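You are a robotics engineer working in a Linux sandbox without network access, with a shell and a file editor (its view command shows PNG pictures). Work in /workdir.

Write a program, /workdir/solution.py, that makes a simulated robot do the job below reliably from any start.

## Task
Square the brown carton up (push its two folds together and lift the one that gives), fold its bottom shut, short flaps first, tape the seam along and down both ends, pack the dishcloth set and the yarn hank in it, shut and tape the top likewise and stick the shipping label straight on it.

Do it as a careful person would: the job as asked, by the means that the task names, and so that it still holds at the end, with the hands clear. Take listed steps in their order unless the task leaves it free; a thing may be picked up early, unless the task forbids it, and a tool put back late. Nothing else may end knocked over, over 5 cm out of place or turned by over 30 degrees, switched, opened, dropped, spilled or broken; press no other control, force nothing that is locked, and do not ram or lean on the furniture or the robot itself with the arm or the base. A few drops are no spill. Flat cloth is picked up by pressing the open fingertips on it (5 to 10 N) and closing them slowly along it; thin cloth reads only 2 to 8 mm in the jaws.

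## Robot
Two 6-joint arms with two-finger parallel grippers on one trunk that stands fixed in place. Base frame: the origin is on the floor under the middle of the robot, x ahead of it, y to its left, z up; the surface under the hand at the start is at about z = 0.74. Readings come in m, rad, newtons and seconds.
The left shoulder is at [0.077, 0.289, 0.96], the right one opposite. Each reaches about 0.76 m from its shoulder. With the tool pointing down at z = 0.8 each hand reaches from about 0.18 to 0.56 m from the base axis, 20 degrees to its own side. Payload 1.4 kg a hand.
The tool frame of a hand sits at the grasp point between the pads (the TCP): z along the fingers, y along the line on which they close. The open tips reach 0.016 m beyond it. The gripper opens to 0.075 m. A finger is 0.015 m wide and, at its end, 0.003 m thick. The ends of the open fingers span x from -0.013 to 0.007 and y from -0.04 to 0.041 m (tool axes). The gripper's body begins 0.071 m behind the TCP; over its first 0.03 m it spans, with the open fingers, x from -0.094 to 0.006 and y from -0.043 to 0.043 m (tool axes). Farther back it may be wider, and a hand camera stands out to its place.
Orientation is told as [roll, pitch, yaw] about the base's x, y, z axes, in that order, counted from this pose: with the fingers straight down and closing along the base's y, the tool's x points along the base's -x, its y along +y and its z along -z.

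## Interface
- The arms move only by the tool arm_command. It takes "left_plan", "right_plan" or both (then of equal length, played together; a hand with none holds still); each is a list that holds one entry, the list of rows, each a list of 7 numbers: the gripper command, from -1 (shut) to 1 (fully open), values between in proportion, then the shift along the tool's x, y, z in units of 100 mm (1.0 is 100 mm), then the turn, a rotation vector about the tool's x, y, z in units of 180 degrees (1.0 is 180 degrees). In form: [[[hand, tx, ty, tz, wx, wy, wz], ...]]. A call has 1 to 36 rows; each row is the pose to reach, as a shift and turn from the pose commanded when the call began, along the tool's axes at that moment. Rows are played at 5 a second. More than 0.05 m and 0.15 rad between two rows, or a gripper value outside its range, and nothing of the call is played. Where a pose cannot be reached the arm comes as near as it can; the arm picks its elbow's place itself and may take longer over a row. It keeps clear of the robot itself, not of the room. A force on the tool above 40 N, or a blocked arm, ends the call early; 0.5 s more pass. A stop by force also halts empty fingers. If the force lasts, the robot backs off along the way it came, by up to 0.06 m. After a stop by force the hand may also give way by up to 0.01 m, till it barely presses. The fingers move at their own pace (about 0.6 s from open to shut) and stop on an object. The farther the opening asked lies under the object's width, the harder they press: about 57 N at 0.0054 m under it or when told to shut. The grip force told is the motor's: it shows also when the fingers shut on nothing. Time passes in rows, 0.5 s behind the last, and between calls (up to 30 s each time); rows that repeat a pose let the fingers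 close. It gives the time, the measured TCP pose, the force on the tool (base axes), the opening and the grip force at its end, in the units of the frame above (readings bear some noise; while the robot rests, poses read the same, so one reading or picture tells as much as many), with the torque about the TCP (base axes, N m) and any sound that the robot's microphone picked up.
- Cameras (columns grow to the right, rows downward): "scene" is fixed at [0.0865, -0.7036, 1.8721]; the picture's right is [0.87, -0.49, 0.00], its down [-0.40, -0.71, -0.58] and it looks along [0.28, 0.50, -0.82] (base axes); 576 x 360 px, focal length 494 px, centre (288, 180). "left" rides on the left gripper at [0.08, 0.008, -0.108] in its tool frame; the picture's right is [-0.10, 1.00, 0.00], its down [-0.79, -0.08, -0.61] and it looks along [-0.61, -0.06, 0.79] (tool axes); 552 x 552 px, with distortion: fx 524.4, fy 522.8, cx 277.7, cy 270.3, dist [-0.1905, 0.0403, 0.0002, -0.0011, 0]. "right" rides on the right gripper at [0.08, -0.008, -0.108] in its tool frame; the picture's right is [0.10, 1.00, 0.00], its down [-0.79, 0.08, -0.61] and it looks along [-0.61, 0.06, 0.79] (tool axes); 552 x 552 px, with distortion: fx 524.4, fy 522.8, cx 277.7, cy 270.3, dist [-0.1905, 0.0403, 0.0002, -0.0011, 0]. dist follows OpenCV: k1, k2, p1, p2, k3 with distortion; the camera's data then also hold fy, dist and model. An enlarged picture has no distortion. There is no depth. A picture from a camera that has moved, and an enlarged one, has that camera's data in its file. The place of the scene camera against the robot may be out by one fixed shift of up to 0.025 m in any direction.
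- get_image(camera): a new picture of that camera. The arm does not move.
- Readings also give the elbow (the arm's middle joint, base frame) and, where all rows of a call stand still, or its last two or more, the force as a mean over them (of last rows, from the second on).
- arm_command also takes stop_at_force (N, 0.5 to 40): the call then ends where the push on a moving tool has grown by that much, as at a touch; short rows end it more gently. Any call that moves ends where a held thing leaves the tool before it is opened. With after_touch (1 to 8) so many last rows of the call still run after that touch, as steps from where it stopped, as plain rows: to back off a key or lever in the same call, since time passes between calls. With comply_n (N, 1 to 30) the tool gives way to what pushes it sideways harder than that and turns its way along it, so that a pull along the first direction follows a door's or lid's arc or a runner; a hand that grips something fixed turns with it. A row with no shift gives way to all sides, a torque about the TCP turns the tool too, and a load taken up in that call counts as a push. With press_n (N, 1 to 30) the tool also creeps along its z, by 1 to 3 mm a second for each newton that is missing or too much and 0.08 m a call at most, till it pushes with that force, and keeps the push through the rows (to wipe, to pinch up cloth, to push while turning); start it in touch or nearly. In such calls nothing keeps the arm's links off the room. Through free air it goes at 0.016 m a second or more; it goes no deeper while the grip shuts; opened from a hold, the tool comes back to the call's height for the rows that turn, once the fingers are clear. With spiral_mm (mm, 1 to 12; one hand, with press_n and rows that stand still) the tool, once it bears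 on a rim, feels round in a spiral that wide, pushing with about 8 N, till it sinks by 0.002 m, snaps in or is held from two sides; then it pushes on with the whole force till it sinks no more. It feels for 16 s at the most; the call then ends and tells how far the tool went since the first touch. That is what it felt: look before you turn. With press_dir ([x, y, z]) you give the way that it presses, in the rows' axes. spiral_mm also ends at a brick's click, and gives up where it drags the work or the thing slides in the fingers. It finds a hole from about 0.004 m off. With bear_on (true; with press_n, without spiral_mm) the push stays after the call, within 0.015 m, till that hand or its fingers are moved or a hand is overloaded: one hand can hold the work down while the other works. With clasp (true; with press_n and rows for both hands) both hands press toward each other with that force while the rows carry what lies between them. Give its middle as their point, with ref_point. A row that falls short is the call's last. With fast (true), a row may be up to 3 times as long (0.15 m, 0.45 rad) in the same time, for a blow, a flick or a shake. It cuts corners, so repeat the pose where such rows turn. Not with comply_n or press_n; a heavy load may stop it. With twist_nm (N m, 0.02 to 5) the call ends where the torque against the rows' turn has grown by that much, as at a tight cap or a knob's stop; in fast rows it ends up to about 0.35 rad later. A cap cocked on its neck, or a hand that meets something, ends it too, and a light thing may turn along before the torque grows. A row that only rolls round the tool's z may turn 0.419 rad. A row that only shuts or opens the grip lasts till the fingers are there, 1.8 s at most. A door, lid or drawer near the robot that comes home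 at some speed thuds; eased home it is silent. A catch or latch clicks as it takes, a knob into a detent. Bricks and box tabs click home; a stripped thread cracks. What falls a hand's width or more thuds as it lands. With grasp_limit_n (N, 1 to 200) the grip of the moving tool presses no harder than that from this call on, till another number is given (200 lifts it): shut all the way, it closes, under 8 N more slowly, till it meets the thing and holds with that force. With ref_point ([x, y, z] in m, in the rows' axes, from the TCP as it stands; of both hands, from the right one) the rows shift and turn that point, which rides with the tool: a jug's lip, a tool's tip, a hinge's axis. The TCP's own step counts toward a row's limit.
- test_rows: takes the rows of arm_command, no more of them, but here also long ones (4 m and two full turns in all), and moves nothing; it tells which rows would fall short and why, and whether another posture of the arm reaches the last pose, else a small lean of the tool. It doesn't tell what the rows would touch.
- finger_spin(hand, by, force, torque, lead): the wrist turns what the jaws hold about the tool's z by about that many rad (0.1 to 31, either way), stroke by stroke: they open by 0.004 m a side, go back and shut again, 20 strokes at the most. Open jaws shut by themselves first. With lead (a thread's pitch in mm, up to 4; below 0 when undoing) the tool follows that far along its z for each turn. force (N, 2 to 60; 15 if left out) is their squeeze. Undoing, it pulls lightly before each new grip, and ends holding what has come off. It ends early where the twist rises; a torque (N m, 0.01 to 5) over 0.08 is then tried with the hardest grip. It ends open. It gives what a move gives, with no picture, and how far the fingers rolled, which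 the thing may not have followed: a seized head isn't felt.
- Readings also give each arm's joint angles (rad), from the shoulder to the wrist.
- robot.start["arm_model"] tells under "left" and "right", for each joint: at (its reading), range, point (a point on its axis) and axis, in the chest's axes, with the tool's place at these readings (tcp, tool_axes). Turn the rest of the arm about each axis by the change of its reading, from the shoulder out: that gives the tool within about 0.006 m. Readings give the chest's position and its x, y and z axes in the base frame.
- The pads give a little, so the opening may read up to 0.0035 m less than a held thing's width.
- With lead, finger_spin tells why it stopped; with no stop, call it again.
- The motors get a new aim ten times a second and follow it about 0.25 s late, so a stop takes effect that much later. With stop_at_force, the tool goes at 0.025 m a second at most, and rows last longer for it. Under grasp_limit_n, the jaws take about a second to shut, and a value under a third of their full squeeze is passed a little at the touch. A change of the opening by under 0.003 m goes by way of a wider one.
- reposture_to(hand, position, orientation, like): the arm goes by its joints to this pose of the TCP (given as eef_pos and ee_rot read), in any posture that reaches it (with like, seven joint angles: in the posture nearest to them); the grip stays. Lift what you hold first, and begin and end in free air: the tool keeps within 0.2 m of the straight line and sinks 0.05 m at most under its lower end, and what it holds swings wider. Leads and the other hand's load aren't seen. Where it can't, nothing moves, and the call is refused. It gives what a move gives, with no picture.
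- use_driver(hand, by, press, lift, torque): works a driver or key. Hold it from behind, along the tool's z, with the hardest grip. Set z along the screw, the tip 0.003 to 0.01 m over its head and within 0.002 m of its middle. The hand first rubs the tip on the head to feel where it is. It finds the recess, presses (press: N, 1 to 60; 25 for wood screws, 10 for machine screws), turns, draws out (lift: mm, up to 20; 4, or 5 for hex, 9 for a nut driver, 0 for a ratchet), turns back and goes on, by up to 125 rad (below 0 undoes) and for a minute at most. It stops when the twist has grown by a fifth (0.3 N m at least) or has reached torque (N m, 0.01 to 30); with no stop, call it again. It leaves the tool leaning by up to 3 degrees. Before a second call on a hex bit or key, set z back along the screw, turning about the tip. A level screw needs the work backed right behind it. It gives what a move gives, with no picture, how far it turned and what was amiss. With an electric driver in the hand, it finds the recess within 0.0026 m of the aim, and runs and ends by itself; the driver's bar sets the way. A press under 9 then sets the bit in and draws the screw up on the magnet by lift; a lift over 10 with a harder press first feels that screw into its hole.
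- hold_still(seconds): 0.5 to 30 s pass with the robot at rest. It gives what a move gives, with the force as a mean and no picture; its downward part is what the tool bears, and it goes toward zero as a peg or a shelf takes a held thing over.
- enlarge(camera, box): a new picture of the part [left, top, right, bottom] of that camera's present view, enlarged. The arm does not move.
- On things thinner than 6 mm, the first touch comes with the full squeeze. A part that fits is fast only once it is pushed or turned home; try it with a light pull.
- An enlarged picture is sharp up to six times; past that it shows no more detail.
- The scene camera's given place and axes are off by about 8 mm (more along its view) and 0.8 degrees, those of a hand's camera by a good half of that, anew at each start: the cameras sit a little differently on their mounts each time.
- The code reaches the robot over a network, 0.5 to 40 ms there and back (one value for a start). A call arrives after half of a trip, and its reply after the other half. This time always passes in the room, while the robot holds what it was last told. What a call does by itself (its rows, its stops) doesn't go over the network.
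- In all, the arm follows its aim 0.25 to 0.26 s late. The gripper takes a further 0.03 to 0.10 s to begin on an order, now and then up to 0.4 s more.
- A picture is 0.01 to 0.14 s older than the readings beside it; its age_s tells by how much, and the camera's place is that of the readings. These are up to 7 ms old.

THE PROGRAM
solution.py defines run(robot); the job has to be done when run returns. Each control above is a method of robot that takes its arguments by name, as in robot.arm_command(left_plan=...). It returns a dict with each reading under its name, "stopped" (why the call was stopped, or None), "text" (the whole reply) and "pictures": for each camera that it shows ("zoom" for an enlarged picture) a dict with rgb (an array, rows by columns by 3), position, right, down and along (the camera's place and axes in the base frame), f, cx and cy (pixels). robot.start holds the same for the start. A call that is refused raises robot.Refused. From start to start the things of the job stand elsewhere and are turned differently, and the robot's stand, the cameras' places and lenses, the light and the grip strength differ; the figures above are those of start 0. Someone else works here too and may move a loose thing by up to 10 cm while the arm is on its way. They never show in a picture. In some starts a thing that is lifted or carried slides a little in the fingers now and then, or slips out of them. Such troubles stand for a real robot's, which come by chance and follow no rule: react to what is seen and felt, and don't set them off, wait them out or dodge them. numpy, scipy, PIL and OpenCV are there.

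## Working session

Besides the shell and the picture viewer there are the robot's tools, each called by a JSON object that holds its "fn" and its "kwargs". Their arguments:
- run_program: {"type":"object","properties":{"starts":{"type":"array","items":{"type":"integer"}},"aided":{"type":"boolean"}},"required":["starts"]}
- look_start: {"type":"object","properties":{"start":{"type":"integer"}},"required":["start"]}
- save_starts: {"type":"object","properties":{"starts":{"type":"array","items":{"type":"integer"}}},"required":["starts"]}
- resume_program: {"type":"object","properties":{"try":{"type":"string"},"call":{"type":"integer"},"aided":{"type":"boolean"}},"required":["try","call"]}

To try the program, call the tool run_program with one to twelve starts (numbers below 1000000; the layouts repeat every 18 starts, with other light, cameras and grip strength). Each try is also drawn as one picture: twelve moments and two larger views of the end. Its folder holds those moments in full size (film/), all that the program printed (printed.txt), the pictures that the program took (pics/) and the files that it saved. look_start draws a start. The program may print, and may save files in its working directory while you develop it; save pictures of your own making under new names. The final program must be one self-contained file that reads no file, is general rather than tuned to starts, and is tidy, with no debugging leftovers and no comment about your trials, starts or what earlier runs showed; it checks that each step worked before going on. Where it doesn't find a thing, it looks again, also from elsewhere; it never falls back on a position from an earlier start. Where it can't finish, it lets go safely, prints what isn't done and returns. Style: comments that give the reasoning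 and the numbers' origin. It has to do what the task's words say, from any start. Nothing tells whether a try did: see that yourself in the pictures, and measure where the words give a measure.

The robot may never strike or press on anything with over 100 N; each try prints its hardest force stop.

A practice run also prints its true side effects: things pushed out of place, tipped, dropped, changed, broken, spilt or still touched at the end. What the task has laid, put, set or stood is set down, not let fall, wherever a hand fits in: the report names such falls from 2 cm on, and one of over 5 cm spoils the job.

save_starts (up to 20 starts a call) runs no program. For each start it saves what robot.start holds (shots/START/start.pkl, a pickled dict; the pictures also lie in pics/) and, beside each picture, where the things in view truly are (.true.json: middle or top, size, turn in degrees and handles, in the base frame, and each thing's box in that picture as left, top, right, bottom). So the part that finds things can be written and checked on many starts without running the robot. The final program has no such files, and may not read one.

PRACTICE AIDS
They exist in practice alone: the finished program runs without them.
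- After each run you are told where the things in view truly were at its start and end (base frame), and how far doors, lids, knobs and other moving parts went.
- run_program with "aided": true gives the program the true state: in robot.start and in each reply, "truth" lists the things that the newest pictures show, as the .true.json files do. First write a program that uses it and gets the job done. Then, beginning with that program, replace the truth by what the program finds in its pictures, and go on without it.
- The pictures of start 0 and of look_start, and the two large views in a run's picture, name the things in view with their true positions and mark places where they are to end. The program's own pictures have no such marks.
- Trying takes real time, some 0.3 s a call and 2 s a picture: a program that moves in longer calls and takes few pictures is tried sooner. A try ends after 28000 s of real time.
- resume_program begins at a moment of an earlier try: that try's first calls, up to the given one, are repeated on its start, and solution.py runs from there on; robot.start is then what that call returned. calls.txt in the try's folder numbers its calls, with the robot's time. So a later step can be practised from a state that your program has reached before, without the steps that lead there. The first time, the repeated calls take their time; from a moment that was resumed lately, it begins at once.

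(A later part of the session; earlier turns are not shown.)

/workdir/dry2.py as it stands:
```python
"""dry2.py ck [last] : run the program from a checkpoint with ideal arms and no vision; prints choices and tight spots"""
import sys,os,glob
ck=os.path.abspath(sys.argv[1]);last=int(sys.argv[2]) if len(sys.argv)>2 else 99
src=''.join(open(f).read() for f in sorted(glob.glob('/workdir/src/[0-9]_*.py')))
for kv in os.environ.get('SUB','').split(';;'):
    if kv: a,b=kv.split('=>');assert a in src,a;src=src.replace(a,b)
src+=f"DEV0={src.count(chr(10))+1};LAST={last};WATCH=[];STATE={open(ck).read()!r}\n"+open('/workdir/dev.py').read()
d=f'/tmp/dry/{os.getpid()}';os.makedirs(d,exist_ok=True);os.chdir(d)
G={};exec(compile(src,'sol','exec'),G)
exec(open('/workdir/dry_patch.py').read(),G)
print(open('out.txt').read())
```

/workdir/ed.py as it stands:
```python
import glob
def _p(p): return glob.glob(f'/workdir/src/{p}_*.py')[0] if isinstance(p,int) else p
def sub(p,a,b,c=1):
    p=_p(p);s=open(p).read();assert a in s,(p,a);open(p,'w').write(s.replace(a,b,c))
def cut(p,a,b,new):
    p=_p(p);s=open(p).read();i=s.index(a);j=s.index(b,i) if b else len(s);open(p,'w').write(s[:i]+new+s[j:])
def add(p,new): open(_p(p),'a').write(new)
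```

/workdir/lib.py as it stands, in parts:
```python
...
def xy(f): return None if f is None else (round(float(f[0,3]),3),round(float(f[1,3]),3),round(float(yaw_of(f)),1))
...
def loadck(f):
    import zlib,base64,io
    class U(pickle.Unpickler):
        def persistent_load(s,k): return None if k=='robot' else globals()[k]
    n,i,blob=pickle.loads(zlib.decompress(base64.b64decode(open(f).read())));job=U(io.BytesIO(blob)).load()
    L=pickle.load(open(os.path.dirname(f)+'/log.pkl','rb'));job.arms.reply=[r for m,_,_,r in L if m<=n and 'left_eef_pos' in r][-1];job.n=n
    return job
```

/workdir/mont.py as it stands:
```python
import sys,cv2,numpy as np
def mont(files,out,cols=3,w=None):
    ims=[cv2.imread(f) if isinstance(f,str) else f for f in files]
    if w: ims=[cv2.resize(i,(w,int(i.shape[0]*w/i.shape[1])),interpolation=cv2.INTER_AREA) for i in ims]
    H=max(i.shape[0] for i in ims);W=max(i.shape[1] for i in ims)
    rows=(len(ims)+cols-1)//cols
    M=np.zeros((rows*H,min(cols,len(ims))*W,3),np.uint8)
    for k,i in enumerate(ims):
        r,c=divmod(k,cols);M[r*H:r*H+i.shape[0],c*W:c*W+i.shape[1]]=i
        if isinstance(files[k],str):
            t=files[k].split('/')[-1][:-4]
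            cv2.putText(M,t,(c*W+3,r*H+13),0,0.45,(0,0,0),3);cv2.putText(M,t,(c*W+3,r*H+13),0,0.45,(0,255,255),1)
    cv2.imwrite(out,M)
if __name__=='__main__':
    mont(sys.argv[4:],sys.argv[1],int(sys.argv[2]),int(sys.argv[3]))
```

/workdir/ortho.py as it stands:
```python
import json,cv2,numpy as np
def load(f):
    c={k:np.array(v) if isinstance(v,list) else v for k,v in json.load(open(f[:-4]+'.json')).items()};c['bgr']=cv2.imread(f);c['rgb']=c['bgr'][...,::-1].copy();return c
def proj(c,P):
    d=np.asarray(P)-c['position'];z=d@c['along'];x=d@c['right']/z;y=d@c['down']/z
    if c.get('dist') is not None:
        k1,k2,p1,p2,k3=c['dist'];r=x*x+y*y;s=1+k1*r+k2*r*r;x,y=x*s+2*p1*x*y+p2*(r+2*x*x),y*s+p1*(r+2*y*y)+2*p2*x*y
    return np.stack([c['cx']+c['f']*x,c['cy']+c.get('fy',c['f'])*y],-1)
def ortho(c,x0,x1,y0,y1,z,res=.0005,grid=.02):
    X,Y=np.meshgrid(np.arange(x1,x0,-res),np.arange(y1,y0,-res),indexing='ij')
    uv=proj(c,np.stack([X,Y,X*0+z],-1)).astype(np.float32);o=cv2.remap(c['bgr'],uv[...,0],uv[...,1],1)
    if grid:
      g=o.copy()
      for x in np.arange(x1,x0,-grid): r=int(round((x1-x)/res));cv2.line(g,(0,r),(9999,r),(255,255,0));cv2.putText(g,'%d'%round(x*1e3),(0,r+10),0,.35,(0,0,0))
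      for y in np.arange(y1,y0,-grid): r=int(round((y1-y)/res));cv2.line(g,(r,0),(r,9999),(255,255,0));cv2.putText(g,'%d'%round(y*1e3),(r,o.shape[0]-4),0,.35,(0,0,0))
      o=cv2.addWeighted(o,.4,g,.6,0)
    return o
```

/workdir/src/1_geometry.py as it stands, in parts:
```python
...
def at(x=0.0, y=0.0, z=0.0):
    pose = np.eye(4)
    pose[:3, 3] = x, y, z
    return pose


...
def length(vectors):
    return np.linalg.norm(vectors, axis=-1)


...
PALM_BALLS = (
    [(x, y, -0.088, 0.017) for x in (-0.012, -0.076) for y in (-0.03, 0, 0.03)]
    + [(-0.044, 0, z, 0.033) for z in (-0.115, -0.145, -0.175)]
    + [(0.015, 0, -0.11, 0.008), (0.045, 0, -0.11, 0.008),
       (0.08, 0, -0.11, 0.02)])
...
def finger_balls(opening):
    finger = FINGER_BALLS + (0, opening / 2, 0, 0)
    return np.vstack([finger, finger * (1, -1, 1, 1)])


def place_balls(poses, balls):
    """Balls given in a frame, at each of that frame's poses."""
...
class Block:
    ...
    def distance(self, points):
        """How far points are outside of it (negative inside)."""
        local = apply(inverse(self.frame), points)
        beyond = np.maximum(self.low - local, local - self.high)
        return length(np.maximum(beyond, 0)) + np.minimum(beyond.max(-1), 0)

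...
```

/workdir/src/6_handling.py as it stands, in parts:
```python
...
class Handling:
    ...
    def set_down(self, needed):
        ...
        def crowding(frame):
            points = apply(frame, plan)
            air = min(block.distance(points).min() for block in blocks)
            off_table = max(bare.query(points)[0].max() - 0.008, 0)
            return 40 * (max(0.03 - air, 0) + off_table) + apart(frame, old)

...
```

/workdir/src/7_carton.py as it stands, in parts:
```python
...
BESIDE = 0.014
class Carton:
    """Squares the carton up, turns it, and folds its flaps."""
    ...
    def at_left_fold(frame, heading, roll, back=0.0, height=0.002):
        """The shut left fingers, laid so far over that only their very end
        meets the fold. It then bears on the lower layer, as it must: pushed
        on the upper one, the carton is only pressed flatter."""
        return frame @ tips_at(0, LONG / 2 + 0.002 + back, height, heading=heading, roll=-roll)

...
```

```bash
cd /workdir && for s in 1 5; do python3 dry2.py runs/062_start$s/ck1 2 | grep -E 'shift|spots|choose' | cut -c1-170; done; python3 - <<'EOF'
from lib import *
for s in (1,5):
    j=loadck(f'runs/062_start{s}/ck1');print({k:xy(v) for k,v in j.bench.place.items()}, j.bench.bare[:,1].max())
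P=Carton.at_left_fold(at(y=BESIDE),0,50)
print(place_balls(P,[*PALM_BALLS,*finger_balls(0)[:11]]))
EOF
```

```text
[100] spots (0.42, -0.02, -2.7) (0.4, 0.05, 3.5) (0.415, 0.055, 0.0)
[100]  choose _best_way:1357 l [0.0, (0.0, 0.0, 180.0)] spare 0.67 gap 0.038 robot 0.1s
[104]  choose set_down:1446 l [(0.43, 0.22, 30.0)] spare 0.59 gap 0.037 robot 0.1s
[104] shift dishcloth set (0.426, 0.226, -85.0) (0.43, 0.22, 30.0) 1.2072
[108]  choose _best_way:1357 l [0.0, (0.0, 0.0, 180.0)] spare 0.61 gap 0.037 robot 0.1s
[112]  choose set_down:1446 l [(0.43, 0.22, 30.0)] spare 0.59 gap 0.037 robot 0.1s
[112] shift dishcloth set (0.43, 0.22, 30.0) (0.43, 0.22, 30.0) 1.2
[116]  choose slide:1550 l [25.0] spare 0.99 gap 0.024 robot 0.0s
[117]  choose slide:1550 r [15.0] spare 1.03 gap 0.036 robot 0.0s
[123]  choose _best_way:1357 l [0.0, (0.0, 0.0, 180.0)] spare 0.61 gap 0.017 carton 0.0s
[127]  choose set_down:1446 l [(0.43, 0.28, 30.0)] spare 0.60 gap 0.038 robot 0.1s
[127] shift dishcloth set (0.43, 0.22, 30.0) (0.43, 0.28, 30.0) 1.26
[131]  choose _best_way:1357 l [0.0, (0.0, 0.0, 180.0)] spare 0.62 gap 0.038 robot 0.0s
[135]  choose set_down:1446 l [(0.43, 0.28, 30.0)] spare 0.60 gap 0.038 robot 0.1s
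[135] shift dishcloth set (0.43, 0.28, 30.0) (0.43, 0.28, 30.0) 1.2
[139]  choose _best_way:1357 l [0.0, (0.0, 0.0, 180.0)] spare 0.62 gap 0.038 robot 0.0s
[143]  choose set_down:1446 l [(0.43, 0.28, 30.0)] spare 0.60 gap 0.038 robot 0.1s
[143] shift dishcloth set (0.43, 0.28, 30.0) (0.43, 0.28, 30.0) 1.2
[147]  choose _best_way:1357 l [0.0, (0.0, 0.0, 180.0)] spare 0.62 gap 0.038 robot 0.0s
[151]  choose set_down:1446 l [(0.43, 0.28, 30.0)] spare 0.60 gap 0.038 robot 0.1s
[151] shift dishcloth set (0.43, 0.28, 30.0) (0.43, 0.28, 30.0) 1.2
[155] WARN choose _stop_left_fold:1585 l [0.0, 50.0] spare 0.63 gap -0.021 dishcloth set 0.0s
[156]  choose push_folds_together:1595 r [0.0] spare 0.32 gap 0.036 robot 0.0s
[171]  choose _best_way:1357 l [0.0, (0.0, 0.0, 180.0)] spare 0.62 gap 0.038 robot 0.0s
[175]  choose set_down:1446 l [(0.43, 0.28, 30.0)] spare 0.60 gap 0.030 carton 0.1s
[175] shift dishcloth set (0.43, 0.28, 30.0) (0.43, 0.28, 30.0) 1.2
[179]  choose _best_way:1357 l [0.0, (0.0, 0.0, 180.0)] spare 0.62 gap 0.038 robot 0.0s
[183]  choose set_down:1446 l [(0.43, 0.28, 30.0)] spare 0.60 gap 0.030 carton 0.1s
[183] shift dishcloth set (0.43, 0.28, 30.0) (0.43, 0.28, 30.0) 1.2
[187] WARN choose _stop_left_fold:1585 l [-15.0, 50.0] spare 0.49 gap -0.021 dishcloth set 0.0s
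[188]  choose fold_over:1639 r [10.0] spare 0.71 gap 0.027 robot 0.0s
[101] spots (0.42, -0.02, -2.7) (0.4, 0.05, 3.5) (0.415, 0.145, 0.0)
[101]  choose _best_way:1357 l [0.75, (0.004, -0.0, -0.0)] spare 0.32 gap 0.028 robot 0.0s
[105] WARN choose set_down:1446 l [(0.55, 0.31, 120.0)] spare 0.11 gap -0.002 carton 0.1s
[105] shift yarn hank (0.613, 0.203, 122.4) (0.55, 0.31, 120.0) 1.3241
[110]  choose _best_way:1357 l [0.0, (0.0, 0.0, -0.0)] spare 0.13 gap 0.012 carton 0.0s
[114]  choose set_down:1446 l [(0.49, 0.37, -150.0)] spare 0.37 gap 0.028 carton 0.1s
[114] shift yarn hank (0.55, 0.31, 120.0) (0.49, 0.37, -150.0) 1.2849
[118]  choose _best_way:1357 l [0.0, (0.0, 0.0, -0.0)] spare 0.40 gap 0.030 robot 0.0s
[122]  choose set_down:1446 l [(0.49, 0.4, -120.0)] spare 0.39 gap 0.029 robot 0.1s
[122] shift yarn hank (0.49, 0.37, -150.0) (0.49, 0.4, -120.0) 1.23
[126] WARN choose _stop_left_fold:1585 l [15.0, 50.0] spare 0.67 gap -0.021 yarn hank 0.0s
[127]  choose push_folds_together:1595 r [15.0] spare 0.40 gap 0.034 robot 0.0s
[143]  choose _best_way:1357 l [0.0, (0.0, 0.0, -0.0)] spare 0.41 gap 0.029 robot 0.0s
[147]  choose set_down:1446 l [(0.49, 0.4, -150.0)] spare 0.34 gap 0.029 robot 0.1s
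[147] shift yarn hank (0.49, 0.4, -120.0) (0.49, 0.4, -150.0) 1.2
[151] WARN choose _stop_left_fold:1585 l [0.0, 50.0] spare 0.46 gap -0.026 yarn hank 0.0s
[152]  choose fold_over:1639 r [25.0] spare 0.27 gap 0.021 robot 0.0s
{'carton': (0.443, -0.057, 27.8), 'dishcloth set': (0.426, 0.226, -85.0), 'yarn hank': (0.653, 0.217, 168.2), 'tape gun': (0.357, -0.409, -81.2), 'label': (0.565, -0.472, 33.3)} 0.5600000000000013
{'carton': (0.411, 0.161, 0.3), 'dishcloth set': (0.325, 0.497, 72.0), 'yarn hank': (0.613, 0.203, 122.4), 'tape gun': (0.313, -0.204, -82.7), 'label': (0.538, -0.266, -0.2)} 0.7600000000000015
[[ 0.009  0.186  0.092  0.017]
 [ 0.009  0.206  0.069  0.017]
 [ 0.009  0.225  0.046  0.017]
 [ 0.073  0.186  0.092  0.017]
 [ 0.073  0.206  0.069  0.017]
 [ 0.073  0.225  0.046  0.017]
 [ 0.041  0.226  0.086  0.033]
 [ 0.041  0.249  0.105  0.033]
 [ 0.041  0.272  0.125  0.033]
 [-0.018  0.223  0.083  0.008]
 [-0.048  0.223  0.083  0.008]
 [-0.083  0.223  0.083  0.02 ]
 [ 0.     0.13   0.003  0.004]
 [ 0.003  0.143  0.014  0.006]
 [ 0.     0.163  0.026  0.008]
 [ 0.019  0.163  0.026  0.008]
 [ 0.002  0.183  0.037  0.011]
 [ 0.025  0.183  0.037  0.011]
 [ 0.047  0.183  0.037  0.011]
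 [ 0.005  0.202  0.045  0.014]
 [ 0.03   0.202  0.045  0.014]
 [ 0.055  0.202  0.045  0.014]
 [ 0.079  0.202  0.045  0.014]]
```

```bash
cd /workdir && python3 - <<'EOF'
from lib import *
for s in (1,5):
    j=loadck(f'runs/062_start{s}/ck1');B=j.bench.bare
    for x in np.arange(.7,.1,-.03):
        print('%.2f'%x,''.join('#' if (length(B[:,:2]-(x,y))<.006).any() else '.' for y in np.arange(.7,-.7,-.02)))
EOF
grep shift runs/062_start[15]/out.txt
```

```text
0.70 ..........############################################################
0.67 ...........###########################################################
0.64 ............##########################################################
0.61 .............#########################################################
0.58 ..............########################################################
0.55 ...............#######################################################
0.52 ................######################################################
0.49 .................#####################################################
0.46 ..................####################################################
0.43 ...................###################################################
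0.40 ....................##################################################
0.37 .....................#################################################
0.34 ......................################################################
0.31 .......................###############################################
0.28 ........................##############################################
0.25 ......................................................................
0.22 ......................................................................
0.19 ......................................................................
0.16 ......................................................................
0.13 ......................................................................
0.70 ##########################################################............
0.67 #########################################################.............
0.64 ########################################################..............
0.61 #######################################################...............
0.58 ######################################################................
0.55 ..###################################################.................
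0.52 .......#############################################..................
0.49 ..........#########################################...................
0.46 .............####..###############################....................
0.43 .............####..##############################.....................
0.40 #####........###################################......................
0.37 ###########.###################################.......................
0.34 ##############################################........................
0.31 ...##########################################.........................
0.28 ........#########...########################..........................
0.25 ........................###################...........................
0.22 ......................................................................
0.19 ......................................................................
0.16 ......................................................................
0.13 ......................................................................
runs/062_start1/out.txt:[111] shift dishcloth set (0.429, 0.233, -86.0) (0.43, 0.22, 30.0) 1.213
```

```bash
cd /workdir && cat > /tmp/e.py <<'EOF'
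from ed import *
sub(6,'''            air = min(block.distance(points).min() for block in blocks)''','''            air = min(block.distance(points + (0, 0, 0.025)).min() for block in blocks)''')
EOF
PYTHONPATH=. python3 /tmp/e.py && python3 build.py
```

```text
UNKNOWN lastindex _play 479
```

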